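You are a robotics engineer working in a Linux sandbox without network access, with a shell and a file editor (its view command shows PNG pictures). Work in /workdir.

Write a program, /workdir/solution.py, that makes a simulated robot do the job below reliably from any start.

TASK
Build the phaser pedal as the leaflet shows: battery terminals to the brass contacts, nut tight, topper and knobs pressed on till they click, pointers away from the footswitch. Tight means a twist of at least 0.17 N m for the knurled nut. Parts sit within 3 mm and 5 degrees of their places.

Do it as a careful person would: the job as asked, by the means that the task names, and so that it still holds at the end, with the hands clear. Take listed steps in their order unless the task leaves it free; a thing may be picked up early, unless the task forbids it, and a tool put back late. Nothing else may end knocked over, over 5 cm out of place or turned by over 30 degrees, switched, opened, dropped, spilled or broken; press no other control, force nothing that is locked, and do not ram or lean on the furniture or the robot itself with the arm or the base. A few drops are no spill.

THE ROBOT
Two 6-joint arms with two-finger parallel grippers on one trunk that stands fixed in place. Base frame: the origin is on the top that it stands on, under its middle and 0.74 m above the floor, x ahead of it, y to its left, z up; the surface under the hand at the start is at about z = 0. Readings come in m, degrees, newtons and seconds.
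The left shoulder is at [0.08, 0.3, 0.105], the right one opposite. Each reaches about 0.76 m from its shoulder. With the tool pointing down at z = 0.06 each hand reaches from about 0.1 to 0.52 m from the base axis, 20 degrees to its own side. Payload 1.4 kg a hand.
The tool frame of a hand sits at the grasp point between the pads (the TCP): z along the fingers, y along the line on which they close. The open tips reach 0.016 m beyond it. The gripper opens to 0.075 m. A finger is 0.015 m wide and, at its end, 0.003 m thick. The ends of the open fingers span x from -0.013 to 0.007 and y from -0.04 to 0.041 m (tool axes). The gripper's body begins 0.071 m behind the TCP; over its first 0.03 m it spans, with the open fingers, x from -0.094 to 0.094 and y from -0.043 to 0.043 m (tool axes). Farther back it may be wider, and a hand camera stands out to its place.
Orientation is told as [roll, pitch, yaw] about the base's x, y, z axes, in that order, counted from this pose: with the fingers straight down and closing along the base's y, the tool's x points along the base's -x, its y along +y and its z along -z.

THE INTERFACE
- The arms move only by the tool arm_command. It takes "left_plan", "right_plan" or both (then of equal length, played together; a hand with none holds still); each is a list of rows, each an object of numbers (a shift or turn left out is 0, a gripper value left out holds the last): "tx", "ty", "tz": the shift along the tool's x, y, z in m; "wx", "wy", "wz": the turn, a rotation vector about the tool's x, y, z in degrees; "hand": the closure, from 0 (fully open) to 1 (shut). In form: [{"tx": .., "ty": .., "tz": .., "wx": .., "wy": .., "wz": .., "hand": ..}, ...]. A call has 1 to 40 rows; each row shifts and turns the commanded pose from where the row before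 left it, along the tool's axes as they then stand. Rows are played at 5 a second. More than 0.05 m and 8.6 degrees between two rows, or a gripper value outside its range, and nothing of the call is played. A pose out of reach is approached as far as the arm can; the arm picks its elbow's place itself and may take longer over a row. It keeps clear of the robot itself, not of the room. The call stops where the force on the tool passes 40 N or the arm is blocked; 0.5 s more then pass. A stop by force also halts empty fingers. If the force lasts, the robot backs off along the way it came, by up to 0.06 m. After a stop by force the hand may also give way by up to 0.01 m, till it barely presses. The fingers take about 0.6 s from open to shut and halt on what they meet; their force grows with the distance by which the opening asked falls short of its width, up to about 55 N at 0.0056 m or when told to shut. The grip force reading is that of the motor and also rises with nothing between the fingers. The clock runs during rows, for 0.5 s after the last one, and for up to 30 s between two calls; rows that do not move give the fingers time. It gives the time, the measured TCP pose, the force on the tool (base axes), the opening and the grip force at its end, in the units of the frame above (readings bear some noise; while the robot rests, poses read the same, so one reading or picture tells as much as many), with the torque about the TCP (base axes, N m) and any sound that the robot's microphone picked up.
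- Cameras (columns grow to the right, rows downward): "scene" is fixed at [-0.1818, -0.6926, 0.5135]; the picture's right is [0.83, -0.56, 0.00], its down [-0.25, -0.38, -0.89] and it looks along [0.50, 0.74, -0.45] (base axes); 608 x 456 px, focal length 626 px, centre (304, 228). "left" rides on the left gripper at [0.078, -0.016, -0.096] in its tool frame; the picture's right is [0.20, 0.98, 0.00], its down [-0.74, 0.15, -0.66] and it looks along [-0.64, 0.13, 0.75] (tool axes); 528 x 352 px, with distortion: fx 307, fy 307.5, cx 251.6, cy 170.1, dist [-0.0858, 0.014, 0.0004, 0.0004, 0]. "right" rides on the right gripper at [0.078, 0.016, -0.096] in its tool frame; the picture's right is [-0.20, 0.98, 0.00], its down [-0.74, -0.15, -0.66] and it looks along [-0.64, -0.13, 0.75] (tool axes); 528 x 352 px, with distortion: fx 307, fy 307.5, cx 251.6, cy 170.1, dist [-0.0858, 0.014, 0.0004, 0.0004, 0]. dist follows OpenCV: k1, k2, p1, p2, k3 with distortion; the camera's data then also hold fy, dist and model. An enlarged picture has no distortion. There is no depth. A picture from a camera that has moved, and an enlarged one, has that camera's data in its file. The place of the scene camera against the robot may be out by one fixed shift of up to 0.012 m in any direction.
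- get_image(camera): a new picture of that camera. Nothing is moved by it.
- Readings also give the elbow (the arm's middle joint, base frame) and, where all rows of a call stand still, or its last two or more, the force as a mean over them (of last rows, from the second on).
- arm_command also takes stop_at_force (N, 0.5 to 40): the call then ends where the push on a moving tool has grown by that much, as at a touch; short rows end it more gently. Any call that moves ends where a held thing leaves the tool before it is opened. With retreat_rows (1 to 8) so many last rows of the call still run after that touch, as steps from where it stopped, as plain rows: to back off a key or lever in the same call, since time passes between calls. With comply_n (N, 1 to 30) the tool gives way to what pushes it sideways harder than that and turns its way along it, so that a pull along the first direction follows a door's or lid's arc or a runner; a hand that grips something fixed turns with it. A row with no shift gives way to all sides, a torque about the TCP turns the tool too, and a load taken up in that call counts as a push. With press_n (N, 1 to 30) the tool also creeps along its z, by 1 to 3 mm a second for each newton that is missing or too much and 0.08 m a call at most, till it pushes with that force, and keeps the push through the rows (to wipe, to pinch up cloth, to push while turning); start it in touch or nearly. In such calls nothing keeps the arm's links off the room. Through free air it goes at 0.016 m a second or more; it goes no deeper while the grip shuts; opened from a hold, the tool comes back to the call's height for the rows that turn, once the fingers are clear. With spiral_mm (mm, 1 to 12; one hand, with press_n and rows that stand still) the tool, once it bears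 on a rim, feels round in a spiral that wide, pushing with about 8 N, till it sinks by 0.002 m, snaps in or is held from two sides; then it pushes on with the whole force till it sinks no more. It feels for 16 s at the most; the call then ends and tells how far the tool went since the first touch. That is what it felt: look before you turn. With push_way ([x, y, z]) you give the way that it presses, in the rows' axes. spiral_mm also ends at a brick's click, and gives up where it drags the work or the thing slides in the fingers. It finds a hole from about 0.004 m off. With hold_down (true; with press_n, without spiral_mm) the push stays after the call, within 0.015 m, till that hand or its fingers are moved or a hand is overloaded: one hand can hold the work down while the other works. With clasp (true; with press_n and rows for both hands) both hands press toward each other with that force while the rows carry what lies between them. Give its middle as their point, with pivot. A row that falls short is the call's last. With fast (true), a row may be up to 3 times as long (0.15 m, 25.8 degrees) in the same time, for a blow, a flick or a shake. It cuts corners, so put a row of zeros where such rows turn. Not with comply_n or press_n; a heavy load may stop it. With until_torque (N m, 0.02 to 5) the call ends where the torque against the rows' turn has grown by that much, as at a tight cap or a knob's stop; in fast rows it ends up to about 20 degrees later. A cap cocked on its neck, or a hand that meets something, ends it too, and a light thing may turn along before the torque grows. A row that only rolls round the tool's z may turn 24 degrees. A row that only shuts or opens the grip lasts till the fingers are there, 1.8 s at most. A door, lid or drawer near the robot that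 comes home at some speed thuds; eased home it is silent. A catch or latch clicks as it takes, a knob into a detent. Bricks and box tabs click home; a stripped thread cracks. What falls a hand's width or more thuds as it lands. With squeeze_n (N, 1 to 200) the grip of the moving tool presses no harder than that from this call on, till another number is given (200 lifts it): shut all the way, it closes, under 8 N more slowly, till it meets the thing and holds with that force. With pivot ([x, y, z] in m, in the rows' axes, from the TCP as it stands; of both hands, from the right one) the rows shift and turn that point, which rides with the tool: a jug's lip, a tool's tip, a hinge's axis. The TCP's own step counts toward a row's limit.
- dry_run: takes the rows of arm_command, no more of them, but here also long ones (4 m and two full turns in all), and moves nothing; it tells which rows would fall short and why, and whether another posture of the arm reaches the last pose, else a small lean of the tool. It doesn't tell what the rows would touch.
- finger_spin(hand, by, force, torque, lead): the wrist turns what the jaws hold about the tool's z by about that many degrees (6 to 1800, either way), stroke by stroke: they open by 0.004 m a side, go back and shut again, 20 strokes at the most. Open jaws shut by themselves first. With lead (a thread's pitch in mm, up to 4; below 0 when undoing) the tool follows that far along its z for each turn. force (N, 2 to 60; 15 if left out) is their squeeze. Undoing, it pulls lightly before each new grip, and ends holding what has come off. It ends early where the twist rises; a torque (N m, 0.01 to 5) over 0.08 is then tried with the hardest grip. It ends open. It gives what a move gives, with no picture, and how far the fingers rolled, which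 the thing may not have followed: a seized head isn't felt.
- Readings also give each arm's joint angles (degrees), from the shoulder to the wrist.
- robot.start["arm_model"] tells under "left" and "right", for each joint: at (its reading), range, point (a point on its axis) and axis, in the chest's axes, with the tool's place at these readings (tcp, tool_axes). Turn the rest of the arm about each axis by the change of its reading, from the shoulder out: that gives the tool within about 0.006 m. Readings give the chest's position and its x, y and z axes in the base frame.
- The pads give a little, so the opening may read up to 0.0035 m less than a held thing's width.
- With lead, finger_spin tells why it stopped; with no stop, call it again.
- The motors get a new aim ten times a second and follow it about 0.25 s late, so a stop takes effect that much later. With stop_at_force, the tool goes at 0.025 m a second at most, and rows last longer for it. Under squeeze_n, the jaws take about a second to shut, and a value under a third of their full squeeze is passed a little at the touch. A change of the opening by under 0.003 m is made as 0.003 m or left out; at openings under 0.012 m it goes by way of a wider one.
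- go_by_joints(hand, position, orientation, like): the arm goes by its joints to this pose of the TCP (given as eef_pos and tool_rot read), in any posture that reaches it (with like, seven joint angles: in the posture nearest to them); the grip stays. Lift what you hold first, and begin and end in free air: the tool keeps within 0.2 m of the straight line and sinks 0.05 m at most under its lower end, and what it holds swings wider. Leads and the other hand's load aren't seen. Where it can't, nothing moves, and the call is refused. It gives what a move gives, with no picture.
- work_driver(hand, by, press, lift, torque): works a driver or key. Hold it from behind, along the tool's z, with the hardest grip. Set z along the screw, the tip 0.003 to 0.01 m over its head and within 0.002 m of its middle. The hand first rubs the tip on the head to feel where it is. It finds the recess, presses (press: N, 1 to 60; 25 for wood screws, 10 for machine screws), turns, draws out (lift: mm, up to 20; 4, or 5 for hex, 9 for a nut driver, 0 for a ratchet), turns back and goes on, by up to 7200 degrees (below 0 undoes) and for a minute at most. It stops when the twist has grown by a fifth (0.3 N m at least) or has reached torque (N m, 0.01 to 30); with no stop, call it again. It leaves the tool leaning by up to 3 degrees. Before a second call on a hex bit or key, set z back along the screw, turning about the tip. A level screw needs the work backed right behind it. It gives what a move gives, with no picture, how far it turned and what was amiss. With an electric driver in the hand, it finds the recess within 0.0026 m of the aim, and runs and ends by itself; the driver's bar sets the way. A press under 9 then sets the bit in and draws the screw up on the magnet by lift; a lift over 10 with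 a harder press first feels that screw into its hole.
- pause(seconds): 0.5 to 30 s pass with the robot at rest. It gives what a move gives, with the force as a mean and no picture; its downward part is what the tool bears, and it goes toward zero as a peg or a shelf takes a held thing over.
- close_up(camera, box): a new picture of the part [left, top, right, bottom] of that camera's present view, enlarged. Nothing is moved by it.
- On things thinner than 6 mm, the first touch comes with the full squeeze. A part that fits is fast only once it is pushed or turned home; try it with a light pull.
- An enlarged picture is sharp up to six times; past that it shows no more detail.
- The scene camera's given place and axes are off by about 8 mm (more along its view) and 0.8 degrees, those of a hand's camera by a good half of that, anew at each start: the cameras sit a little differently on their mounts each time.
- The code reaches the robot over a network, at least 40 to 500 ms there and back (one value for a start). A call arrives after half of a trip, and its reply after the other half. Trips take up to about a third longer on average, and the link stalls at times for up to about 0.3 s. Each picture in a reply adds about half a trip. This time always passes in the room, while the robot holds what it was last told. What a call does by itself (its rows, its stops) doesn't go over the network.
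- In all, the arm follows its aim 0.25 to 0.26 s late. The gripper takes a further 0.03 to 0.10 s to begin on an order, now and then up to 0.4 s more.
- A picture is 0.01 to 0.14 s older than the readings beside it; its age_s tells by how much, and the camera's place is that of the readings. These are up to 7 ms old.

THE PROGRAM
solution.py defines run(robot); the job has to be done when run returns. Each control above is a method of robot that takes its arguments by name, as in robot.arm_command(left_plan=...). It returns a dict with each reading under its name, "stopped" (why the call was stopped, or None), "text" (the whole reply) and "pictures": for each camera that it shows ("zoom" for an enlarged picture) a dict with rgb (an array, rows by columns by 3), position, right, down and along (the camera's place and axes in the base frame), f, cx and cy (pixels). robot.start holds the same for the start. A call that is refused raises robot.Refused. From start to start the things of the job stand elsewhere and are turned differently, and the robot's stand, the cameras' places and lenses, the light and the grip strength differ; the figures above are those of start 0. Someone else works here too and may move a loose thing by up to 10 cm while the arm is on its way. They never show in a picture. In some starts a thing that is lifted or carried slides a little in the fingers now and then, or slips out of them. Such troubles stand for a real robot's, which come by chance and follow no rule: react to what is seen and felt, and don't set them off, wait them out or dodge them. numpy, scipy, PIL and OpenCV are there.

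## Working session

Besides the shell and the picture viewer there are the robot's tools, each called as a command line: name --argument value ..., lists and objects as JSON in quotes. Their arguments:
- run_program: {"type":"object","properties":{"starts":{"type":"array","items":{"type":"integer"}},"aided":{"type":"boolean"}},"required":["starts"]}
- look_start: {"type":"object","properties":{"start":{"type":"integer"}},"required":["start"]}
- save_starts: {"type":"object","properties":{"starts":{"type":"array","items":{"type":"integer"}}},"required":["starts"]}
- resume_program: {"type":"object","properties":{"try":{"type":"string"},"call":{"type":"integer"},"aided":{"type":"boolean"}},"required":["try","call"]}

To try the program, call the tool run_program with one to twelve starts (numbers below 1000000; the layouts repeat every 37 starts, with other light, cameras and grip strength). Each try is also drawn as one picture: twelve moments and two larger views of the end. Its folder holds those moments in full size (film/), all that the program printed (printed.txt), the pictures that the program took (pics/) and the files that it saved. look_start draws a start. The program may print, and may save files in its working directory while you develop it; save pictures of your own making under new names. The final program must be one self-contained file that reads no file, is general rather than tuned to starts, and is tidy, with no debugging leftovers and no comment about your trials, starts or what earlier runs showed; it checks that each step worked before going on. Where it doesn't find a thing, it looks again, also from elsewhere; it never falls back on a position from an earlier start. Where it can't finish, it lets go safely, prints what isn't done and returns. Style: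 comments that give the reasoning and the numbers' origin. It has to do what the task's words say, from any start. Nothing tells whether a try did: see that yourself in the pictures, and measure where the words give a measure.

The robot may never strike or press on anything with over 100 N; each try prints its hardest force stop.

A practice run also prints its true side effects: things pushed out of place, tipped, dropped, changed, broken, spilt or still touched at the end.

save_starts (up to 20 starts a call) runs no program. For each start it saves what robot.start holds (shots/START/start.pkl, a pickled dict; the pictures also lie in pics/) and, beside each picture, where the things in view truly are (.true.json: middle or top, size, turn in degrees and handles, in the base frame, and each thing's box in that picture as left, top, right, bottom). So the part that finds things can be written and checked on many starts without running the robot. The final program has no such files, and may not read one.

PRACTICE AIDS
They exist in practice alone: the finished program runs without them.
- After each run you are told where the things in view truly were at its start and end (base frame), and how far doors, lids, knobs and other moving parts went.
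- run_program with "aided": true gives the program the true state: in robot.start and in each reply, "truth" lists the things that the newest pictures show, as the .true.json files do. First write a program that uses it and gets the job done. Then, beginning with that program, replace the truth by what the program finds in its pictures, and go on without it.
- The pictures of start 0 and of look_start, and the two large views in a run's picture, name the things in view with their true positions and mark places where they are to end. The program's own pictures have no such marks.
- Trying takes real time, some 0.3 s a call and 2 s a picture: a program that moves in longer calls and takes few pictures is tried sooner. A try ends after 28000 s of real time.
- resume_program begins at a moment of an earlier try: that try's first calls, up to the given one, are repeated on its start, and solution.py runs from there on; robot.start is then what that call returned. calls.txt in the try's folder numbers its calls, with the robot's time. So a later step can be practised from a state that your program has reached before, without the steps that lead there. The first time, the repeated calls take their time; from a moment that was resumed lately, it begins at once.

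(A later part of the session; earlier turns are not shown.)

run_program --starts '[336,337,338,339,340,341,342,343,344,345,346,347]'

```text
start 336: the program ran to its end; ended at 496 s after 527 calls; force stops 0; side effects: none; picture: runs/055_start336/film.png
truly, at the start (base frame, m): pedal base middle [0.255, -0.04, 0.034], turned -94.0 degrees; pedal jack middle [0.239, 0.266, 0.016], turned -87.0 degrees; pedal jack middle [0.294, 0.269, 0.016], turned -87.0 degrees; block battery middle [0.359, 0.232, 0.015], turned -87.0 degrees; phaser circuit board middle [0.262, 0.197, 0.032], turned -87.0 degrees; pedal shell middle [0.293, -0.161, 0.027], turned -90.0 degrees; knurled nut middle [0.233, -0.22, 0.011], turned 0.0 degrees; footswitch topper middle [0.263, -0.263, 0.013], turned 0.0 degrees; pointer knob middle [0.293, -0.219, 0.015], turned -90.0 degrees; pointer knob middle [0.323, -0.263, 0.015], turned -90.0 degrees; pointer knob middle [0.353, -0.219, 0.015], turned -90.0 degrees; teal band t-shirt middle [0.513, -0.271, 0.032], its own corners (two of the hem, then the upper outer ends) [[0.434, -0.275, 0.001], [0.506, -0.267, 0.001], [0.562, -0.369, 0.001], [0.458, -0.194, 0.001]], the middle of its top edge [0.597, -0.293, 0.005], 21% lying open; pedal electronics board middle [0.301, 0.229, 0.008], turned -87.0 degrees; pedal leaflet middle [0.585, 0.31, 0.133], turned -90.0 degrees; pedal hardware board middle [0.293, -0.201, 0.005], turned -90.0 degrees
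truly, at the end (base frame, m): pedal base middle [0.256, -0.04, 0.034], turned -94.0 degrees; pedal jack middle [0.282, -0.06, 0.017], turned -94.0 degrees; pedal jack middle [0.284, -0.024, 0.017], turned 86.0 degrees; block battery middle [0.237, -0.039, 0.016], turned -94.0 degrees; pedal shell middle [0.255, -0.04, 0.028], turned -94.0 degrees; knurled nut middle [0.207, -0.036, 0.053], turned -30.0 degrees; footswitch topper middle [0.207, -0.036, 0.066], turned -4.0 degrees; pointer knob middle [0.303, -0.029, 0.059], turned -93.0 degrees; pointer knob middle [0.301, -0.057, 0.059], turned -94.0 degrees; pointer knob middle [0.275, -0.041, 0.059], turned -94.0 degrees; pedal hardware board middle [0.293, -0.201, 0.005], turned -90.0 degrees; pedal electronics board middle [0.301, 0.229, 0.008], turned -87.0 degrees; teal band t-shirt middle [0.513, -0.271, 0.032], its own corners (two of the hem, then the upper outer ends) [[0.434, -0.275, 0.001], [0.506, -0.267, 0.001], [0.562, -0.369, 0.001], [0.458, -0.194, 0.001]], the middle of its top edge [0.597, -0.293, 0.005], 21% lying open; pedal leaflet middle [0.585, 0.31, 0.133], turned -90.0 degrees
The pedal is built.
real 1043.7189025878906 cpu 47.793702666

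start 337: the program ran to its end; ended at 655 s after 551 calls; force stops 0; side effects: none; picture: runs/055_start337/film.png
truly, at the start (base frame, m): pedal base middle [0.298, -0.021, 0.034], turned -94.0 degrees; pedal jack middle [0.226, 0.27, 0.016], turned -91.0 degrees; pedal jack middle [0.281, 0.269, 0.016], turned -91.0 degrees; block battery middle [0.344, 0.228, 0.015], turned -91.0 degrees; phaser circuit board middle [0.246, 0.199, 0.032], turned -91.0 degrees; pedal shell middle [0.298, -0.16, 0.027], turned -93.0 degrees; knurled nut middle [0.234, -0.215, 0.011], turned -3.0 degrees; footswitch topper middle [0.262, -0.26, 0.013], turned -3.0 degrees; pointer knob middle [0.294, -0.218, 0.015], turned -93.0 degrees; pointer knob middle [0.322, -0.264, 0.015], turned -93.0 degrees; pointer knob middle [0.354, -0.222, 0.015], turned -93.0 degrees; teal band t-shirt middle [0.513, -0.271, 0.032], its own corners (two of the hem, then the upper outer ends) [[0.434, -0.275, 0.001], [0.506, -0.267, 0.001], [0.562, -0.369, 0.001], [0.458, -0.194, 0.001]], the middle of its top edge [0.597, -0.293, 0.005], 21% lying open; pedal electronics board middle [0.286, 0.228, 0.008], turned -91.0 degrees; pedal hardware board middle [0.295, -0.2, 0.005], turned -93.0 degrees; pedal leaflet middle [0.587, 0.295, 0.133], turned -93.0 degrees
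truly, at the end (base frame, m): pedal base middle [0.298, -0.022, 0.034], turned -94.0 degrees; pedal jack middle [0.325, -0.042, 0.017], turned -94.0 degrees; pedal jack middle [0.326, -0.006, 0.017], turned 86.0 degrees; block battery middle [0.279, -0.021, 0.016], turned -94.0 degrees; pedal shell middle [0.297, -0.022, 0.028], turned -94.0 degrees; knurled nut middle [0.249, -0.018, 0.053], turned -29.0 degrees; footswitch topper middle [0.249, -0.018, 0.066], turned -4.0 degrees; pointer knob middle [0.344, -0.011, 0.059], turned -93.0 degrees; pointer knob middle [0.342, -0.039, 0.059], turned -93.0 degrees; pointer knob middle [0.316, -0.023, 0.059], turned -94.0 degrees; pedal electronics board middle [0.286, 0.228, 0.008], turned -91.0 degrees; pedal hardware board middle [0.295, -0.2, 0.005], turned -93.0 degrees; teal band t-shirt middle [0.513, -0.271, 0.032], its own corners (two of the hem, then the upper outer ends) [[0.434, -0.275, 0.001], [0.506, -0.267, 0.001], [0.562, -0.369, 0.001], [0.458, -0.194, 0.001]], the middle of its top edge [0.597, -0.293, 0.005], 21% lying open; pedal leaflet middle [0.587, 0.295, 0.133], turned -93.0 degrees
The pedal is built.
real 1284.1825318336487 cpu 52.313410726

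start 338: the program ran to its end; ended at 668 s after 515 calls; force stops 0; side effects: none; picture: runs/055_start338/film.png
truly, at the start (base frame, m): pedal base middle [0.258, -0.037, 0.034], turned -93.0 degrees; pedal jack middle [0.229, 0.272, 0.016], turned -88.0 degrees; pedal jack middle [0.284, 0.274, 0.016], turned -88.0 degrees; block battery middle [0.348, 0.236, 0.015], turned -88.0 degrees; phaser circuit board middle [0.251, 0.202, 0.032], turned -88.0 degrees; pedal shell middle [0.291, -0.15, 0.027], turned -87.0 degrees; knurled nut middle [0.235, -0.211, 0.011], turned 3.0 degrees; pointer knob middle [0.295, -0.208, 0.015], turned -87.0 degrees; pointer knob middle [0.354, -0.204, 0.015], turned -87.0 degrees; teal band t-shirt middle [0.513, -0.271, 0.032], its own corners (two of the hem, then the upper outer ends) [[0.434, -0.275, 0.001], [0.506, -0.267, 0.001], [0.562, -0.369, 0.001], [0.458, -0.194, 0.001]], the middle of its top edge [0.597, -0.293, 0.005], 21% lying open; pedal electronics board middle [0.29, 0.234, 0.008], turned -88.0 degrees; pedal leaflet middle [0.582, 0.295, 0.133], turned -93.0 degrees; pedal hardware board middle [0.294, -0.19, 0.005], turned -87.0 degrees
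truly, at the end (base frame, m): pedal base middle [0.258, -0.037, 0.034], turned -93.0 degrees; pedal jack middle [0.285, -0.056, 0.017], turned -93.0 degrees; pedal jack middle [0.287, -0.02, 0.017], turned 87.0 degrees; block battery middle [0.239, -0.037, 0.016], turned -93.0 degrees; pedal shell middle [0.258, -0.037, 0.028], turned -93.0 degrees; knurled nut middle [0.209, -0.035, 0.053], turned -24.0 degrees; footswitch topper middle [0.209, -0.035, 0.066], turned -3.0 degrees; pointer knob middle [0.305, -0.026, 0.059], turned -92.0 degrees; pointer knob middle [0.303, -0.054, 0.059], turned -93.0 degrees; pointer knob middle [0.277, -0.038, 0.059], turned -93.0 degrees; pedal electronics board middle [0.29, 0.234, 0.008], turned -88.0 degrees; pedal hardware board middle [0.294, -0.19, 0.005], turned -87.0 degrees; teal band t-shirt middle [0.513, -0.271, 0.032], its own corners (two of the hem, then the upper outer ends) [[0.434, -0.275, 0.001], [0.506, -0.267, 0.001], [0.562, -0.369, 0.001], [0.458, -0.194, 0.001]], the middle of its top edge [0.597, -0.293, 0.005], 21% lying open; pedal leaflet middle [0.582, 0.295, 0.133], turned -93.0 degrees
Trying again: the nut is no longer where it was.
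The pedal is built.
real 1272.5143439769745 cpu 53.438247981

start 339: the program ran to its end; ended at 741 s after 568 calls; force stops 0; side effects: none; picture: runs/055_start339/film.png
truly, at the start (base frame, m): pedal base middle [0.247, -0.048, 0.034], turned -82.0 degrees; pedal jack middle [0.23, 0.22, 0.016], turned -90.0 degrees; pedal jack middle [0.285, 0.219, 0.016], turned -90.0 degrees; block battery middle [0.348, 0.178, 0.015], turned -90.0 degrees; phaser circuit board middle [0.249, 0.149, 0.032], turned -90.0 degrees; pedal shell middle [0.302, -0.202, 0.027], turned -95.0 degrees; knurled nut middle [0.237, -0.254, 0.011], turned -5.0 degrees; footswitch topper middle [0.263, -0.301, 0.013], turned -5.0 degrees; pointer knob middle [0.297, -0.26, 0.015], turned -95.0 degrees; pointer knob middle [0.323, -0.306, 0.015], turned -95.0 degrees; pointer knob middle [0.357, -0.265, 0.015], turned -95.0 degrees; teal band t-shirt middle [0.513, -0.321, 0.032], its own corners (two of the hem, then the upper outer ends) [[0.434, -0.325, 0.001], [0.506, -0.317, 0.001], [0.562, -0.419, 0.001], [0.458, -0.244, 0.001]], the middle of its top edge [0.597, -0.343, 0.005], 21% lying open; pedal hardware board middle [0.298, -0.242, 0.005], turned -95.0 degrees; pedal leaflet middle [0.57, 0.256, 0.133], turned -88.0 degrees; pedal electronics board middle [0.29, 0.179, 0.008], turned -90.0 degrees; kitchen scale middle [0.28, 0.7, 0.149], turned -90.0 degrees
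truly, at the end (base frame, m): pedal base middle [0.247, -0.048, 0.034], turned -83.0 degrees; pedal jack middle [0.277, -0.062, 0.017], turned -83.0 degrees; pedal jack middle [0.273, -0.026, 0.017], turned 97.0 degrees; block battery middle [0.228, -0.051, 0.016], turned -83.0 degrees; pedal shell middle [0.246, -0.047, 0.028], turned -83.0 degrees; knurled nut middle [0.198, -0.054, 0.053], turned -19.0 degrees; footswitch topper middle [0.198, -0.054, 0.066], turned 7.0 degrees; pointer knob middle [0.291, -0.028, 0.059], turned -83.0 degrees; pointer knob middle [0.294, -0.055, 0.059], turned -83.0 degrees; pointer knob middle [0.266, -0.045, 0.059], turned -82.0 degrees; pedal electronics board middle [0.29, 0.179, 0.008], turned -90.0 degrees; pedal hardware board middle [0.298, -0.242, 0.005], turned -95.0 degrees; teal band t-shirt middle [0.513, -0.321, 0.032], its own corners (two of the hem, then the upper outer ends) [[0.434, -0.325, 0.001], [0.506, -0.317, 0.001], [0.562, -0.419, 0.001], [0.458, -0.244, 0.001]], the middle of its top edge [0.597, -0.343, 0.005], 21% lying open; pedal leaflet middle [0.57, 0.256, 0.133], turned -88.0 degrees
The pedal is built.
real 1322.2528319358826 cpu 54.081229232

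start 340: the program ran to its end; ended at 3193 s after 2812 calls; force stops 0; side effects: none; picture: runs/055_start340/film.png
truly, at the start (base frame, m): pedal base middle [0.285, -0.066, 0.034], turned -67.0 degrees; pedal jack middle [0.228, 0.221, 0.016], turned -94.0 degrees; pedal jack middle [0.282, 0.218, 0.016], turned -94.0 degrees; block battery middle [0.343, 0.173, 0.015], turned -94.0 degrees; phaser circuit board middle [0.243, 0.15, 0.032], turned -94.0 degrees; pedal shell middle [0.299, -0.204, 0.027], turned -96.0 degrees; knurled nut middle [0.234, -0.255, 0.011], turned -6.0 degrees; footswitch topper middle [0.259, -0.302, 0.013], turned -6.0 degrees; pointer knob middle [0.293, -0.262, 0.015], turned -96.0 degrees; pointer knob middle [0.318, -0.309, 0.015], turned -96.0 degrees; pointer knob middle [0.353, -0.268, 0.015], turned -96.0 degrees; teal band t-shirt middle [0.513, -0.321, 0.032], its own corners (two of the hem, then the upper outer ends) [[0.434, -0.325, 0.001], [0.506, -0.317, 0.001], [0.562, -0.419, 0.001], [0.458, -0.244, 0.001]], the middle of its top edge [0.597, -0.343, 0.005], 21% lying open; pedal hardware board middle [0.295, -0.244, 0.005], turned -96.0 degrees; pedal leaflet middle [0.593, 0.259, 0.133], turned -89.0 degrees; pedal electronics board middle [0.285, 0.177, 0.008], turned -94.0 degrees; kitchen scale middle [0.28, 0.7, 0.149], turned -90.0 degrees
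truly, at the end (base frame, m): pedal base middle [0.284, -0.065, 0.034], turned -69.0 degrees; pedal jack middle [0.317, -0.072, 0.017], turned -69.0 degrees; pedal jack middle [0.303, -0.038, 0.017], turned 111.0 degrees; pedal shell middle [0.284, -0.065, 0.028], turned -69.0 degrees; knurled nut middle [0.238, -0.083, 0.053], turned -4.0 degrees; footswitch topper middle [0.238, -0.083, 0.066], turned 20.0 degrees; pointer knob middle [0.321, -0.036, 0.059], turned -69.0 degrees; pointer knob middle [0.332, -0.062, 0.059], turned -69.0 degrees; pointer knob middle [0.301, -0.059, 0.059], turned -69.0 degrees; pedal electronics board middle [0.285, 0.177, 0.008], turned -94.0 degrees; pedal hardware board middle [0.295, -0.244, 0.005], turned -96.0 degrees; teal band t-shirt middle [0.513, -0.32, 0.032], its own corners (two of the hem, then the upper outer ends) [[0.434, -0.325, 0.001], [0.506, -0.317, 0.001], [0.562, -0.419, 0.001], [0.458, -0.244, 0.001]], the middle of its top edge [0.597, -0.343, 0.005], 21% lying open; pedal leaflet middle [0.593, 0.259, 0.133], turned -89.0 degrees
Trying again: the black knob will not go into its seat.
Trying again: the black knob will not go into its seat.
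Trying again: the black knob will not go into its seat.
Trying again: the black knob will not go into its seat.
Trying again: the black knob will not go into its seat.
Trying again: the black knob will not go into its seat.
Trying again: the black knob will not go into its seat.
Trying again: the black knob will not go into its seat.
Trying again: the black knob will not go into its seat.
Trying again: the black knob will not go into its seat.
Trying again: the black knob will not go into its seat.
Trying again: the black knob will not go into its seat.
Trying again: the black knob will not go into its seat.
Trying again: the black knob will not go into its seat.
Trying again: the black knob will not go into its seat.
Trying again: the black knob will not go into its seat.
The pedal is built.
real 6865.872924566269 cpu 368.27728439

start 341: the program ran to its end; ended at 576 s after 547 calls; force stops 0; side effects: none; picture: runs/055_start341/film.png
truly, at the start (base frame, m): pedal base middle [0.301, -0.043, 0.034], turned -93.0 degrees; pedal jack middle [0.248, 0.27, 0.016], turned -88.0 degrees; pedal jack middle [0.303, 0.272, 0.016], turned -88.0 degrees; block battery middle [0.367, 0.233, 0.015], turned -88.0 degrees; phaser circuit board middle [0.27, 0.2, 0.032], turned -88.0 degrees; pedal shell middle [0.288, -0.15, 0.027], turned -89.0 degrees; knurled nut middle [0.229, -0.209, 0.011], turned 1.0 degrees; footswitch topper middle [0.259, -0.252, 0.013], turned 1.0 degrees; teal band t-shirt middle [0.513, -0.271, 0.032], its own corners (two of the hem, then the upper outer ends) [[0.434, -0.275, 0.001], [0.506, -0.267, 0.001], [0.562, -0.369, 0.001], [0.458, -0.194, 0.001]], the middle of its top edge [0.597, -0.293, 0.005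], 21% lying open; pedal electronics board middle [0.309, 0.231, 0.008], turned -88.0 degrees; pedal hardware board middle [0.289, -0.19, 0.005], turned -89.0 degrees; pedal leaflet middle [0.596, 0.305, 0.133], turned -89.0 degrees; lantern pane middle [0.363, 0.447, -0.217], turned -90.0 degrees; lantern pane middle [0.311, 0.447, -0.217], turned -90.0 degrees; lantern glass board middle [0.285, 0.355, -0.24], turned -90.0 degrees; kitchen scale tare button middle [0.194, 0.695, 0.159], slid to -0.0 (shut 0.0, open 0.002)
truly, at the end (base frame, m): pedal base middle [0.3, -0.042, 0.034], turned -94.0 degrees; pedal jack middle [0.327, -0.062, 0.017], turned -94.0 degrees; pedal jack middle [0.329, -0.026, 0.017], turned 86.0 degrees; block battery middle [0.281, -0.041, 0.016], turned -93.0 degrees; pedal shell middle [0.299, -0.042, 0.028], turned -94.0 degrees; knurled nut middle [0.251, -0.039, 0.053], turned -27.0 degrees; footswitch topper middle [0.251, -0.039, 0.066], turned -4.0 degrees; pointer knob middle [0.346, -0.031, 0.059], turned -93.0 degrees; pointer knob middle [0.344, -0.059, 0.059], turned -94.0 degrees; pointer knob middle [0.318, -0.043, 0.059], turned -93.0 degrees; pedal hardware board middle [0.289, -0.19, 0.005], turned -89.0 degrees; pedal electronics board middle [0.309, 0.231, 0.008], turned -88.0 degrees; teal band t-shirt middle [0.513, -0.271, 0.032], its own corners (two of the hem, then the upper outer ends) [[0.434, -0.275, 0.001], [0.506, -0.267, 0.001], [0.562, -0.369, 0.001], [0.458, -0.194, 0.001]], the middle of its top edge [0.597, -0.293, 0.005], 21% lying open; pedal leaflet middle [0.596, 0.305, 0.133], turned -89.0 degrees; lantern glass board middle [0.285, 0.355, -0.24], turned -90.0 degrees
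truly, parts that move: kitchen scale tare button slides from 0 (shut) to 2 (open) mm: -0 at the start, -0 to -0 on the way, -0 at the end; heated propagator warmth selector turns from 0 (shut) to 150 (open) degrees: 0 at the start, 0 to 0 on the way, 0 at the end
The pedal is built.
real 1112.4524915218353 cpu 60.522117166

start 342: the program ran to its end; ended at 475 s after 486 calls; force stops 0; side effects: none; picture: runs/055_start342/film.png
truly, at the start (base frame, m): pedal base middle [0.233, -0.049, 0.034], turned -96.0 degrees; pedal jack middle [0.245, 0.221, 0.016], turned -83.0 degrees; pedal jack middle [0.3, 0.228, 0.016], turned -83.0 degrees; block battery middle [0.368, 0.195, 0.015], turned -83.0 degrees; phaser circuit board middle [0.274, 0.153, 0.032], turned -83.0 degrees; pedal shell middle [0.298, -0.202, 0.027], turned -96.0 degrees; knurled nut middle [0.233, -0.254, 0.011], turned -6.0 degrees; footswitch topper middle [0.258, -0.3, 0.013], turned -6.0 degrees; pointer knob middle [0.292, -0.26, 0.015], turned -96.0 degrees; pointer knob middle [0.318, -0.306, 0.015], turned -96.0 degrees; pointer knob middle [0.352, -0.265, 0.015], turned -96.0 degrees; teal band t-shirt middle [0.513, -0.321, 0.032], its own corners (two of the hem, then the upper outer ends) [[0.434, -0.325, 0.001], [0.506, -0.317, 0.001], [0.562, -0.419, 0.001], [0.458, -0.244, 0.001]], the middle of its top edge [0.597, -0.343, 0.005], 21% lying open; pedal leaflet middle [0.558, 0.256, 0.133], turned -87.0 degrees; pedal hardware board middle [0.294, -0.242, 0.005], turned -96.0 degrees; pedal electronics board middle [0.31, 0.188, 0.008], turned -83.0 degrees; lantern glass board middle [0.285, 0.305, -0.24], turned -90.0 degrees
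truly, at the end (base frame, m): pedal base middle [0.232, -0.049, 0.034], turned -96.0 degrees; pedal jack middle [0.259, -0.07, 0.017], turned -96.0 degrees; pedal jack middle [0.262, -0.034, 0.017], turned 84.0 degrees; block battery middle [0.213, -0.048, 0.016], turned -96.0 degrees; pedal shell middle [0.232, -0.049, 0.028], turned -96.0 degrees; knurled nut middle [0.184, -0.044, 0.053], turned -30.0 degrees; footswitch topper middle [0.184, -0.044, 0.066], turned -6.0 degrees; pointer knob middle [0.279, -0.04, 0.059], turned -94.0 degrees; pointer knob middle [0.276, -0.068, 0.059], turned -95.0 degrees; pointer knob middle [0.251, -0.051, 0.059], turned -96.0 degrees; pedal hardware board middle [0.294, -0.242, 0.005], turned -96.0 degrees; pedal electronics board middle [0.31, 0.188, 0.008], turned -83.0 degrees; teal band t-shirt middle [0.513, -0.321, 0.032], its own corners (two of the hem, then the upper outer ends) [[0.434, -0.325, 0.001], [0.506, -0.317, 0.001], [0.562, -0.419, 0.001], [0.458, -0.244, 0.001]], the middle of its top edge [0.597, -0.343, 0.005], 21% lying open; pedal leaflet middle [0.558, 0.256, 0.133], turned -87.0 degrees; lantern glass board middle [0.285, 0.305, -0.24], turned -90.0 degrees
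The pedal is built.
real 956.3613288402557 cpu 44.383397812

start 343: the program ran to its end; ended at 615 s after 486 calls; force stops 0; side effects: none; picture: runs/055_start343/film.png
truly, at the start (base frame, m): pedal base middle [0.296, -0.056, 0.034], turned -97.0 degrees; pedal jack middle [0.242, 0.229, 0.016], turned -100.0 degrees; pedal jack middle [0.297, 0.22, 0.016], turned -100.0 degrees; block battery middle [0.352, 0.169, 0.015], turned -100.0 degrees; phaser circuit board middle [0.25, 0.156, 0.032], turned -100.0 degrees; pedal shell middle [0.299, -0.208, 0.027], turned -90.0 degrees; knurled nut middle [0.239, -0.267, 0.011], turned 0.0 degrees; footswitch topper middle [0.269, -0.31, 0.013], turned 0.0 degrees; pointer knob middle [0.299, -0.266, 0.015], turned -90.0 degrees; pointer knob middle [0.329, -0.31, 0.015], turned -90.0 degrees; pointer knob middle [0.359, -0.266, 0.015], turned -90.0 degrees; teal band t-shirt middle [0.513, -0.321, 0.032], its own corners (two of the hem, then the upper outer ends) [[0.434, -0.325, 0.001], [0.506, -0.317, 0.001], [0.562, -0.419, 0.001], [0.458, -0.244, 0.001]], the middle of its top edge [0.597, -0.343, 0.005], 21% lying open; pedal hardware board middle [0.299, -0.248, 0.005], turned -90.0 degrees; pedal leaflet middle [0.577, 0.254, 0.133], turned -88.0 degrees; pedal electronics board middle [0.295, 0.179, 0.008], turned -100.0 degrees; toaster browning dial middle [0.422, 0.7, 0.178], turned to 100.0 degrees (shut 0.0, open 250.0)
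truly, at the end (base frame, m): pedal base middle [0.296, -0.054, 0.034], turned -99.0 degrees; pedal jack middle [0.32, -0.076, 0.017], turned -98.0 degrees; pedal jack middle [0.326, -0.04, 0.017], turned 81.0 degrees; block battery middle [0.277, -0.052, 0.016], turned -99.0 degrees; pedal shell middle [0.296, -0.054, 0.028], turned -99.0 degrees; knurled nut middle [0.247, -0.047, 0.053], turned -36.0 degrees; footswitch topper middle [0.247, -0.047, 0.066], turned -9.0 degrees; pointer knob middle [0.343, -0.047, 0.059], turned -97.0 degrees; pointer knob middle [0.339, -0.074, 0.059], turned -97.0 degrees; pointer knob middle [0.314, -0.057, 0.059], turned -98.0 degrees; pedal hardware board middle [0.299, -0.248, 0.005], turned -90.0 degrees; pedal electronics board middle [0.295, 0.179, 0.008], turned -100.0 degrees; teal band t-shirt middle [0.513, -0.321, 0.032], its own corners (two of the hem, then the upper outer ends) [[0.434, -0.325, 0.001], [0.506, -0.317, 0.001], [0.562, -0.419, 0.001], [0.458, -0.244, 0.001]], the middle of its top edge [0.597, -0.343, 0.005], 21% lying open; pedal leaflet middle [0.577, 0.254, 0.133], turned -88.0 degrees
truly, parts that move: toaster browning dial turns from 0 (shut) to 250 (open) degrees: 100 at the start, 100 to 100 on the way, 100 at the end
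The pedal is built.
real 1163.3793137073517 cpu 45.196360364

start 344: the program ran to its end; ended at 515 s after 521 calls; force stops 0; side effects: none; picture: runs/055_start344/film.png
truly, at the start (base frame, m): pedal base middle [0.285, -0.026, 0.034], turned -98.0 degrees; pedal jack middle [0.23, 0.281, 0.016], turned -90.0 degrees; pedal jack middle [0.285, 0.281, 0.016], turned -90.0 degrees; block battery middle [0.348, 0.24, 0.015], turned -90.0 degrees; phaser circuit board middle [0.25, 0.21, 0.032], turned -90.0 degrees; pedal shell middle [0.29, -0.145, 0.027], turned -90.0 degrees; knurled nut middle [0.23, -0.203, 0.011], turned 0.0 degrees; teal band t-shirt middle [0.513, -0.271, 0.032], its own corners (two of the hem, then the upper outer ends) [[0.434, -0.275, 0.001], [0.506, -0.267, 0.001], [0.562, -0.369, 0.001], [0.458, -0.194, 0.001]], the middle of its top edge [0.597, -0.293, 0.005], 21% lying open; pedal electronics board middle [0.29, 0.24, 0.008], turned -90.0 degrees; pedal leaflet middle [0.576, 0.307, 0.133], turned -93.0 degrees; pedal hardware board middle [0.29, -0.185, 0.005], turned -90.0 degrees
truly, at the end (base frame, m): pedal base middle [0.285, -0.026, 0.034], turned -99.0 degrees; pedal jack middle [0.309, -0.048, 0.017], turned -99.0 degrees; pedal jack middle [0.315, -0.012, 0.017], turned 81.0 degrees; block battery middle [0.265, -0.023, 0.016], turned -99.0 degrees; pedal shell middle [0.284, -0.026, 0.028], turned -99.0 degrees; knurled nut middle [0.236, -0.019, 0.053], turned -34.0 degrees; footswitch topper middle [0.236, -0.019, 0.066], turned -9.0 degrees; pointer knob middle [0.332, -0.019, 0.059], turned -98.0 degrees; pointer knob middle [0.328, -0.046, 0.059], turned -98.0 degrees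; pointer knob middle [0.303, -0.029, 0.059], turned -98.0 degrees; pedal electronics board middle [0.29, 0.24, 0.008], turned -90.0 degrees; pedal hardware board middle [0.29, -0.185, 0.005], turned -90.0 degrees; teal band t-shirt middle [0.513, -0.271, 0.032], its own corners (two of the hem, then the upper outer ends) [[0.434, -0.275, 0.001], [0.506, -0.267, 0.001], [0.562, -0.369, 0.001], [0.458, -0.194, 0.001]], the middle of its top edge [0.597, -0.293, 0.005], 21% lying open; pedal leaflet middle [0.576, 0.307, 0.133], turned -93.0 degrees
The pedal is built.
real 1065.5030539035797 cpu 46.753308768

start 345: the program ran to its end; ended at 759 s after 534 calls; force stops 0; side effects: none; picture: runs/055_start345/film.png
truly, at the start (base frame, m): pedal base middle [0.22, -0.05, 0.034], turned -92.0 degrees; pedal jack middle [0.185, 0.215, 0.016], turned -80.0 degrees; pedal jack middle [0.239, 0.224, 0.016], turned -80.0 degrees; block battery middle [0.308, 0.195, 0.015], turned -80.0 degrees; phaser circuit board middle [0.216, 0.149, 0.032], turned -80.0 degrees; pedal shell middle [0.24, -0.195, 0.027], turned -90.0 degrees; knurled nut middle [0.18, -0.253, 0.011], turned 0.0 degrees; footswitch topper middle [0.21, -0.297, 0.013], turned 0.0 degrees; pointer knob middle [0.24, -0.253, 0.015], turned -90.0 degrees; pointer knob middle [0.27, -0.297, 0.015], turned -90.0 degrees; pointer knob middle [0.3, -0.253, 0.015], turned -90.0 degrees; teal band t-shirt middle [0.463, -0.321, 0.032], its own corners (two of the hem, then the upper outer ends) [[0.384, -0.325, 0.001], [0.456, -0.317, 0.001], [0.512, -0.419, 0.001], [0.408, -0.244, 0.001]], the middle of its top edge [0.547, -0.343, 0.005], 21% lying open; pedal leaflet middle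 [0.516, 0.254, 0.133], turned -88.0 degrees; pedal hardware board middle [0.24, -0.235, 0.005], turned -90.0 degrees; pedal electronics board middle [0.251, 0.185, 0.008], turned -80.0 degrees; toaster browning dial middle [0.372, 0.7, 0.178], turned to 100.0 degrees (shut 0.0, open 250.0)
truly, at the end (base frame, m): pedal base middle [0.22, -0.049, 0.034], turned -93.0 degrees; pedal jack middle [0.247, -0.068, 0.017], turned -93.0 degrees; pedal jack middle [0.248, -0.032, 0.017], turned 87.0 degrees; pedal shell middle [0.22, -0.049, 0.028], turned -93.0 degrees; knurled nut middle [0.171, -0.047, 0.053], turned -25.0 degrees; footswitch topper middle [0.171, -0.047, 0.066], turned -2.0 degrees; pointer knob middle [0.267, -0.038, 0.059], turned -92.0 degrees; pointer knob middle [0.266, -0.066, 0.059], turned -92.0 degrees; pointer knob middle [0.239, -0.05, 0.059], turned -93.0 degrees; pedal hardware board middle [0.24, -0.235, 0.005], turned -90.0 degrees; pedal electronics board middle [0.251, 0.185, 0.008], turned -80.0 degrees; teal band t-shirt middle [0.463, -0.321, 0.032], its own corners (two of the hem, then the upper outer ends) [[0.384, -0.325, 0.001], [0.456, -0.317, 0.001], [0.512, -0.419, 0.001], [0.408, -0.244, 0.001]], the middle of its top edge [0.547, -0.343, 0.005], 21% lying open; pedal leaflet middle [0.516, 0.254, 0.133], turned -88.0 degrees
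truly, parts that move: toaster browning dial turns from 0 (shut) to 250 (open) degrees: 100 at the start, 100 to 100 on the way, 100 at the end
Trying again: the black knob is no longer where it was.
The pedal is built.
real 1338.0838975906372 cpu 52.886223416

start 346: the program ran to its end; ended at 694 s after 555 calls; force stops 0; side effects: none; picture: runs/055_start346/film.png
truly, at the start (base frame, m): pedal base middle [0.228, -0.012, 0.034], turned -99.0 degrees; pedal jack middle [0.189, 0.263, 0.016], turned -84.0 degrees; pedal jack middle [0.244, 0.269, 0.016], turned -84.0 degrees; block battery middle [0.31, 0.234, 0.015], turned -84.0 degrees; phaser circuit board middle [0.216, 0.195, 0.032], turned -84.0 degrees; pedal shell middle [0.247, -0.141, 0.027], turned -90.0 degrees; knurled nut middle [0.187, -0.199, 0.011], turned 0.0 degrees; pointer knob middle [0.247, -0.199, 0.015], turned -90.0 degrees; pointer knob middle [0.307, -0.199, 0.015], turned -90.0 degrees; teal band t-shirt middle [0.463, -0.271, 0.032], its own corners (two of the hem, then the upper outer ends) [[0.384, -0.275, 0.001], [0.456, -0.267, 0.001], [0.512, -0.369, 0.001], [0.408, -0.194, 0.001]], the middle of its top edge [0.547, -0.293, 0.005], 21% lying open; pedal leaflet middle [0.537, 0.303, 0.133], turned -87.0 degrees; pedal electronics board middle [0.253, 0.229, 0.008], turned -84.0 degrees; pedal hardware board middle [0.247, -0.181, 0.005], turned -90.0 degrees
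truly, at the end (base frame, m): pedal base middle [0.227, -0.013, 0.034], turned -99.0 degrees; pedal jack middle [0.252, -0.035, 0.017], turned -99.0 degrees; pedal jack middle [0.257, 0.001, 0.017], turned 81.0 degrees; pedal shell middle [0.227, -0.013, 0.028], turned -99.0 degrees; knurled nut middle [0.179, -0.006, 0.053], turned -34.0 degrees; footswitch topper middle [0.179, -0.006, 0.066], turned -8.0 degrees; pointer knob middle [0.275, -0.006, 0.059], turned -98.0 degrees; pointer knob middle [0.271, -0.033, 0.059], turned -98.0 degrees; pointer knob middle [0.246, -0.016, 0.059], turned -98.0 degrees; pedal electronics board middle [0.253, 0.229, 0.008], turned -84.0 degrees; pedal hardware board middle [0.247, -0.181, 0.005], turned -90.0 degrees; teal band t-shirt middle [0.463, -0.271, 0.032], its own corners (two of the hem, then the upper outer ends) [[0.384, -0.275, 0.001], [0.456, -0.267, 0.001], [0.512, -0.369, 0.001], [0.408, -0.194, 0.001]], the middle of its top edge [0.547, -0.293, 0.005], 21% lying open; pedal leaflet middle [0.537, 0.303, 0.133], turned -87.0 degrees
truly, parts that move: kitchen scale tare button slides from 0 (shut) to 2 (open) mm: -0 at the start, -0 to -0 on the way, -0 at the end
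The pedal is built.
real 1311.486797094345 cpu 60.529687003

start 347: the program ran to its end; ended at 565 s after 502 calls; force stops 0; side effects: none; picture: runs/055_start347/film.png
truly, at the start (base frame, m): pedal base middle [0.245, -0.013, 0.034], turned -91.0 degrees; pedal jack middle [0.199, 0.281, 0.016], turned -103.0 degrees; pedal jack middle [0.253, 0.269, 0.016], turned -103.0 degrees; block battery middle [0.306, 0.216, 0.015], turned -103.0 degrees; phaser circuit board middle [0.204, 0.208, 0.032], turned -103.0 degrees; pedal shell middle [0.249, -0.158, 0.027], turned -91.0 degrees; knurled nut middle [0.188, -0.215, 0.011], turned -1.0 degrees; footswitch topper middle [0.217, -0.26, 0.013], turned -1.0 degrees; pointer knob middle [0.248, -0.216, 0.015], turned -91.0 degrees; pointer knob middle [0.277, -0.261, 0.015], turned -91.0 degrees; pointer knob middle [0.308, -0.217, 0.015], turned -91.0 degrees; teal band t-shirt middle [0.463, -0.271, 0.032], its own corners (two of the hem, then the upper outer ends) [[0.384, -0.275, 0.001], [0.456, -0.267, 0.001], [0.512, -0.369, 0.001], [0.408, -0.194, 0.001]], the middle of its top edge [0.547, -0.293, 0.005], 21% lying open; pedal leaflet middle [0.517, 0.302, 0.133], turned -96.0 degrees; pedal electronics board middle [0.249, 0.228, 0.008], turned -103.0 degrees; pedal hardware board middle [0.248, -0.198, 0.005], turned -91.0 degrees
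truly, at the end (base frame, m): pedal base middle [0.244, -0.013, 0.034], turned -91.0 degrees; pedal jack middle [0.272, -0.032, 0.017], turned -91.0 degrees; pedal jack middle [0.272, 0.004, 0.017], turned 89.0 degrees; pedal shell middle [0.244, -0.014, 0.028], turned -91.0 degrees; knurled nut middle [0.195, -0.013, 0.053], turned -41.0 degrees; footswitch topper middle [0.195, -0.013, 0.066], turned -1.0 degrees; pointer knob middle [0.29, 0.0, 0.059], turned -90.0 degrees; pointer knob middle [0.29, -0.028, 0.059], turned -91.0 degrees; pointer knob middle [0.263, -0.014, 0.059], turned -91.0 degrees; pedal electronics board middle [0.249, 0.228, 0.008], turned -103.0 degrees; pedal hardware board middle [0.248, -0.198, 0.005], turned -91.0 degrees; teal band t-shirt middle [0.463, -0.271, 0.032], its own corners (two of the hem, then the upper outer ends) [[0.384, -0.275, 0.001], [0.456, -0.267, 0.001], [0.512, -0.369, 0.001], [0.408, -0.194, 0.001]], the middle of its top edge [0.547, -0.293, 0.005], 21% lying open; pedal leaflet middle [0.517, 0.302, 0.133], turned -96.0 degrees
The pedal is built.
real 1142.1071882247925 cpu 41.161589909
```

```bash
cd /workdir; grep -E "caught|TROUBLE|done " runs/055_start340/trace.txt | cut -c1-110 | head -40; grep -E "caught|TROUBLE|done " runs/055_start340/trace.txt | cut -c1-110 | tail -16;  grep -E "see circuit|watch circuit|watch shell" runs/055_start340/trace.txt | cut -c1-150 | sed -n '8,60p'
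```

```text
 61  84.7  done first jack [ 0.43  0.1   0.22  0.21 -0.41 -0.16]
 61  84.7 CHECKPOINT done first jack at call 61
100 129.7  done second jack [-0.06  0.11  0.15 -0.79 -0.4   0.05]
100 129.7 CHECKPOINT done second jack at call 100
141 176.3  done battery [ 0.2   0.44  0.37 -0.51 -1.39  0.35]
141 176.3 CHECKPOINT done battery at call 141
179 219.2  done circuit board [-0.09 -0.35 -0.13  0.14 -0.27  0.31]
179 219.2 CHECKPOINT done circuit board at call 179
224 272.0  done shell [-0.39  0.89 -0.09  0.14  0.14 -0.06]
224 272.0 CHECKPOINT done shell at call 224
348 468.1  done nut [  0.15  -0.02  -0.69   0.07  -0.01 -26.09]
348 468.1 CHECKPOINT done nut at call 348
384 509.4  done topper [ 0.43 -0.57 -0.84 -0.84 -0.27 -0.62]
384 509.4 CHECKPOINT done topper at call 384
415 542.0  black knob caught at [ 0.39  0.3  11.39  0.01 -0.61  0.08]
433 558.9  black knob caught at [ 0.2  -0.09 13.65  0.31 -0.42  0.19]
445 571.3  black knob caught at [-0.5   0.53 13.89  0.03 -0.22  0.13]
460 585.9  black knob caught at [-0.38  0.04 14.08  0.18 -0.61 -0.11]
475 601.1  black knob caught at [ 0.38 -0.17 14.16  0.15  0.03  0.13]
487 613.4  black knob caught at [-0.28 -0.44 14.3   0.47 -0.15  0.08]
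497 630.1   TROUBLE the black knob will not go into its seat
547 683.6  black knob caught at [-0.82  0.59 14.35 -0.04  0.16  0.15]
568 704.1  black knob caught at [ 1.01 -1.07 12.74  0.47 -0.7   0.11]
589 724.8  black knob caught at [-1.33  0.21 14.42 -0.06  0.18 -0.22]
607 742.7  black knob caught at [ 0.55 -0.87 12.84  0.22 -0.16  0.3 ]
628 763.0  black knob caught at [-0.47 -0.13 14.68  0.02 -0.09 -0.18]
643 778.2  black knob caught at [ 0.21  0.8  14.68  0.32  0.07  0.05]
653 794.9   TROUBLE the black knob will not go into its seat
697 843.0  black knob caught at [-0.15  0.21 15.01  0.62 -0.8   0.06]
712 858.0  black knob caught at [-0.24 -1.45 11.42 -0.19 -0.09  0.01]
727 873.1  black knob caught at [ 0.55 -0.77 11.47 -0.11 -0.08  0.15]
748 893.7  black knob caught at [-1.77 -0.4  14.97  0.28  0.15  0.11]
766 911.6  black knob caught at [-0.47 -1.19 11.55 -0.16 -0.44 -0.04]
787 932.6  black knob caught at [ 1.58  0.17 11.58  0.04 -0.49 -0.16]
797 949.4   TROUBLE the black knob will not go into its seat
841 997.0  black knob caught at [ 0.73 -0.07 11.6   0.28 -0.75  0.21]
856 1011.8  black knob caught at [-1.51 -0.15 15.13  0.31 -0.29  0.3 ]
877 1032.0  black knob caught at [-1.79  0.26 15.16 -0.03  0.1  -0.1 ]
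892 1046.8  black knob caught at [-1.23  1.   15.07  0.23 -0.09  0.24]
907 1061.4  black knob caught at [-0.16  0.7  15.18  0.29 -0.17  0.25]
2627 2978.7  black knob caught at [ 1.61 -0.11 11.68  0.36 -0.13  0.17]
2645 2996.6  black knob caught at [-0.39 -0.32 11.91  0.4   0.2  -0.21]
2655 3013.1   TROUBLE the black knob will not go into its seat
2714 3078.7  done black knob [-0.4   0.55  0.25 -0.06 -0.12  0.06]
2714 3078.7 CHECKPOINT done black knob at call 2714
2750 3121.3  done red knob [-0.07  0.91  0.49  0.19 -0.09  0.08]
2750 3121.3 CHECKPOINT done red knob at call 2750
2774 3147.3  cream knob caught at [ 0.97  0.93 10.94  0.24 -0.45  0.04]
2798 3174.9  done cream knob [-0.22  0.3   0.36  0.93 -0.09  0.22]
2798 3174.9 CHECKPOINT done cream knob at call 2798
2801 3177.7  done black knob [-0.59  0.83  0.25  0.46 -0.04 -0.95]
2801 3177.7 CHECKPOINT done black knob at call 2801
2804 3180.4  done red knob [-0.42  1.09  0.36  0.6  -0.13 -0.79]
2804 3180.4 CHECKPOINT done red knob at call 2804
2807 3183.1  done cream knob [-0.41  1.28  0.32  1.05 -0.05  0.23]
2807 3183.1 CHECKPOINT done cream knob at call 2807
150 187.4    see circuit board l83 0.52/0.81 s3 len 839 d[-0.88 -0.1  -0.17 -0.02  0.02 -0.1 ]
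152 189.5    see circuit board l84 0.51/0.81 s6 len 839 d[-0.19 -0.53  0.27 -0.    0.02 -0.19]
154 191.9    see circuit board l85 0.52/0.80 s1 len 786 d[-0.18  0.93  0.19 -0.02  0.05  0.52]
157 196.3    see circuit board r86 0.32/0.66 s33 len 598 d[ 0.39 -0.35 -1.8   0.87 -1.45 -0.25]
158 196.3    see circuit board l87 0.51/0.78 s0 len 794 d[-0.01  0.11 -0.8   0.56 -1.46 -0.26]
158 196.3   watch circuit board: miss [-0.43  0.4  58.59  0.08 -2.85 -0.58] doubt [0.22 0.19 0.35 0.18 0.19 0.16]
160 199.5    see circuit board r88 0.43/0.71 s5 len 619 d[ 0.19 -0.93  0.52 -0.05  0.29  0.09]
161 199.5    see circuit board l89 0.52/0.80 s1 len 794 d[-0.03  0.    0.07  0.03  0.02 -0.03]
161 199.5   watch circuit board: miss [ 0.98  1.51 17.58  0.65  0.25  0.04] doubt [0.11 0.11 0.18 0.12 0.12 0.1 ]
163 202.3    see circuit board r90 0.24/0.71 s38 len 624 d[-1.04  0.69 -1.77  0.12  0.25  0.02]
164 202.3    see circuit board l91 0.53/0.81 s1 len 794 d[-0.06 -0.05  0.11  0.01 -0.01 -0.03]
164 202.3   watch circuit board: miss [ 0.8   2.1  10.76  0.44  0.24  0.05] doubt [0.09 0.09 0.17 0.11 0.1  0.09]
166 205.0    see circuit board r92 0.30/0.73 s35 len 615 d[ 1.05 -0.11  1.58 -0.04  0.03  0.2 ]
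167 205.0    see circuit board l93 0.53/0.79 s2 len 794 d[-0.06 -0.06  0.13  0.03 -0.   -0.05]
167 205.0   watch circuit board: miss [ 1.23  0.7  10.57  0.25  0.17 -0.07] doubt [0.09 0.09 0.16 0.1  0.1  0.08]
169 207.9    see circuit board r94 0.45/0.73 s4 len 610 d[-0.23  0.19 -0.23 -0.08  0.04  0.16]
170 207.9    see circuit board l95 0.51/0.81 s2 len 794 d[-0.04 -0.06  0.11  0.01 -0.01 -0.03]
170 207.9   watch circuit board: miss [0.46 0.7  9.03 0.31 0.11 0.07] doubt [0.08 0.09 0.16 0.1  0.1  0.08]
173 213.3    see circuit board r96 0.42/0.73 s6 len 605 d[ 0.01 -0.47  1.55  0.03 -0.05  0.09]
174 213.3    see circuit board l97 0.52/0.80 s6 len 785 d[ 0.02 -0.06  0.31  0.14 -0.01 -0.27]
174 213.3   watch circuit board: miss [ 0.17 -0.24 -0.23  0.1  -0.36  0.  ] doubt [0.1  0.1  0.18 0.12 0.12 0.12]
178 219.2    see circuit board r98 0.48/0.75 s0 len 642 d[-0.06 -0.17  0.02 -0.06  0.07  0.27]
179 219.2    see circuit board l99 0.54/0.80 s1 len 849 d[-0.26 -0.14  0.34  0.11  0.02  0.02]
179 219.2   watch circuit board: miss [-0.09 -0.35 -0.13  0.14 -0.27  0.31] doubt [0.11 0.08 0.11 0.12 0.11 0.11]
197 241.8    see circuit board l106 0.33/0.75 s10 len 707 d[ 1.01 -2.54  4.04 -0.6  -0.08 -0.03]
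197 241.8   watch shell: miss [ 3.15  0.47 79.42  0.19 -0.03  0.01] doubt [0.48 0.39 0.3  0.15 0.13 0.15]
200 244.9    see circuit board l108 0.36/0.75 s4 len 190 d[-0.01 -0.12  0.46 -0.02  0.01  0.06]
200 244.9   watch shell: miss [-1.78 -1.63 34.67 -0.55  0.39  0.12] doubt [0.42 0.34 0.31 0.13 0.12 0.12]
203 247.7    see circuit board l110 0.29/0.79 s15 len 91 d[ 0.18 -0.49  0.76 -0.04 -0.09 -0.05]
203 247.7   watch shell: miss [-1.48 -1.56 26.94 -0.31  0.54 -0.1 ] doubt [0.39 0.32 0.3  0.12 0.11 0.16]
206 250.5   watch shell: miss [-2.12 -1.45 24.7  -0.39  0.55 -0.03] doubt [0.37 0.3  0.29 0.11 0.1  0.13]
209 253.2   watch shell: miss [-0.85 -0.69 24.64 -0.23  0.26  0.04] doubt [0.36 0.29 0.28 0.11 0.1  0.11]
212 255.8   watch shell: miss [-0.81 -0.59 24.79 -0.23  0.25  0.01] doubt [0.35 0.29 0.27 0.1  0.1  0.11]
218 266.3    see circuit board r117 0.23/0.69 s3 len 153 d[-0.35 -1.21  0.26  0.05  0.12 -0.36]
219 266.3   watch shell: miss [ 0.23 -0.65 -0.62 -0.24 -0.1   0.12] doubt [0.3  0.24 0.23 0.13 0.12 0.16]
223 272.0    see circuit board r119 0.20/0.65 s2 len 156 d[-0.24 -0.61  0.72 -0.11 -0.09 -0.14]
224 272.0    see circuit board l120 0.17/0.75 s7 len 153 d[ 0.68  1.4  -0.17  0.06 -0.    0.45]
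224 272.0   watch shell: miss [-0.39  0.89 -0.09  0.14  0.14 -0.06] doubt [0.21 0.17 0.16 0.13 0.12 0.16]
403 530.4    see circuit board l183 0.20/0.80 s2 len 76 d[ 0.24  0.65 -0.36 -0.    0.07 -0.04]
406 533.2    see circuit board l185 0.21/0.78 s1 len 74 d[ 0.32 -0.26 -0.24 -0.01  0.04 -0.05]
409 535.9    see circuit board l187 0.21/0.79 s0 len 74 d[ 0.27 -0.12 -0.16 -0.    0.02 -0.03]
418 544.8    see circuit board l193 0.21/0.79 s0 len 74 d[ 0.4  -0.25 -0.18 -0.01  0.02  0.  ]
421 547.5    see circuit board l195 0.22/0.80 s1 len 78 d[ 0.32 -0.22 -0.26  0.    0.03 -0.  ]
424 550.2    see circuit board l197 0.22/0.80 s0 len 76 d[ 0.3  -0.19 -0.2  -0.    0.02  0.  ]
427 552.9    see circuit board l199 0.21/0.79 s0 len 71 d[ 0.2  -0.14 -0.14 -0.01  0.01 -0.  ]
430 555.7    see circuit board l201 0.21/0.78 s0 len 71 d[ 0.22 -0.14 -0.14 -0.01  0.01  0.02]
433 558.9    see circuit board l203 0.19/0.77 s0 len 64 d[ 0.28 -0.24 -0.14  0.01  0.01 -0.05]
436 561.8    see circuit board l205 0.21/0.79 s2 len 74 d[ 0.26 -0.   -0.16 -0.01  0.02  0.04]
439 564.5    see circuit board l207 0.22/0.78 s1 len 74 d[ 0.18 -0.03 -0.11 -0.01  0.01  0.03]
442 567.3    see circuit board l209 0.21/0.78 s1 len 74 d[ 0.22 -0.08 -0.12 -0.01  0.01  0.03]
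445 571.3    see circuit board l211 0.18/0.77 s0 len 59 d[ 0.15 -0.14 -0.07 -0.01  0.   -0.12]
448 574.1    see circuit board l213 0.21/0.78 s1 len 74 d[ 0.22 -0.03 -0.08 -0.01  0.01  0.12]
451 576.8    see circuit board l215 0.20/0.80 s1 len 73 d[ 0.19 -0.04 -0.09 -0.01  0.01  0.04]
```

```bash
cd /workdir; for d in runs/05[1245]_*; do echo "$(basename $d) $(grep caught $d/trace.txt | awk '{print $3}' | sort | uniq -c | tr '\n' ' ' | tr -s ' ') | $(grep -E 'done (black|red|cream)' $d/trace.txt | head -3 | sed 's/.*\[//' | awk '{printf "%s,%s  ", $1,$2}')"; done
```

```text
051_start26  | -0.15,0.01  415,416.5  0.33,-0.31  
051_start300  1 nut  | 0.03,-0.18  414,417.3  -0.03,-0.7  
051_start301  1 nut  | 0.07,-0.07  451,441.1  0.61,-0.74  
051_start302  4 cream  | 0.2,-0.36  409,599.0  0.74,-0.41  
051_start303  3 first 1 topper  | 0.07,-0.18  466,627.5  0.28,-0.32  
051_start304  | -0.09,-0.11  444,480.8  0.37,-0.28  
051_start305  1 circuit  | -0.2,-0.09  425,416.7  0.77,-0.21  
051_start306  1 red  | 0.28,-0.33  443,435.0  0.19,-0.64  
051_start307  | -0.24,0.02  407,425.1  0.14,-0.33  
051_start308  1 circuit  | -0.37,0.36  432,560.9  0.35,-0.63  
051_start309  | 0.09,-0.31  392,410.1  0.08,-0.73  
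051_start310  1 circuit  | -0.26,-0.05  433,499.9  -0.03,-0.31  
052_start311  1 circuit 1 topper  | -0.14,0.04  438,530.0  -0.08,-0.59  
052_start312  1 cream  | -0.05,-0.07  422,555.1  0.5,-0.24  
052_start313  1 cream  | 0.38,-0.09  423,458.7  0.19,-1.  
052_start314  | 0.21,-0.07  429,536.7  -0.41,-0.72  
052_start315  | -0.09,-0.07  566,586.4  -0.11,-0.83  
052_start316  | -0.07,-0.06  426,412.0  0.75,-0.56  
052_start317  | 0.19,-0.34  510,518.6  0.27,-0.41  
052_start318  | 0.01,-0.18  435,428.0  0.07,-0.43  
052_start319  | 0.16,-0.2  418,441.5  0.13,-0.43  
052_start320  1 first  | 0.02,-0.25  436,503.1  0.06,-0.3  
052_start321  | -0.5,0.31  412,497.6  -0.32,0.22  
052_start322  1 black  | -0.34,0.07  453,449.6  0.42,-0.51  
054_start314  4 black 1 nut  | -0.12,-0.16  509,610.3  -0.44,-0.12  
054_start317  | 0.24,-0.21  457,475.9  0.15,-0.63  
054_start318  | 0.17,-0.44  413,402.1  0.14,-0.64  
054_start319  | 0.2,-0.31  399,430.1  0.09,-0.79  
054_start323  1 circuit  | 0.31,-0.4  429,434.7  -0.29,-0.99  
054_start324  1 circuit  | -0.14,-0.15  417,436.4  0.06,-0.16  
054_start325  2 topper  | -0.14,0.07  418,468.9  0.54,-0.63  
054_start326  | 0.13,-0.16  407,408.6  -0.12,-0.6  
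054_start327  | -0.05,-0.  398,389.8  0.33,-0.56  
054_start333  1 circuit 1 red  | -0.07,0.  492,525.1  0.03,-0.31  
054_start334  2 black  | 0.14,-0.2  475,438.8  0.11,-0.12  
054_start335  | -0.05,-0.05  457,488.9  -0.16,-0.21  
055_start336  1 black  | -0.16,-0.03  427,418.7  0.03,-0.03  
055_start337  1 first 1 topper  | 0.36,-0.34  456,550.5  -0.05,-0.2  
055_start338  | 0.04,0.28  429,567.8  0.,-0.01  
055_start339  1 circuit 1 red 1 topper  | 0.12,-0.14  458,610.6  0.15,-0.43  
055_start340  96 black 1 cream  | -0.4,0.55  2714,3078.7  -0.07,0.91  
055_start341  | -0.04,-0.17  452,492.0  0.59,-0.7  
055_start342  1 circuit  | 0.55,-0.56  399,403.4  -0.31,-0.54  
055_start343  | -0.03,0.4  406,521.3  -0.38,0.13  
055_start344  1 topper  | 0.02,-0.12  429,438.1  0.02,-0.34  
055_start345  1 circuit 1 red  | -0.,-0.28  425,620.0  0.06,-0.53  
055_start346  1 black  | 0.15,-0.34  459,585.5  0.29,-0.5  
055_start347  | -0.19,0.05  418,479.6  0.08,-0.19  
```

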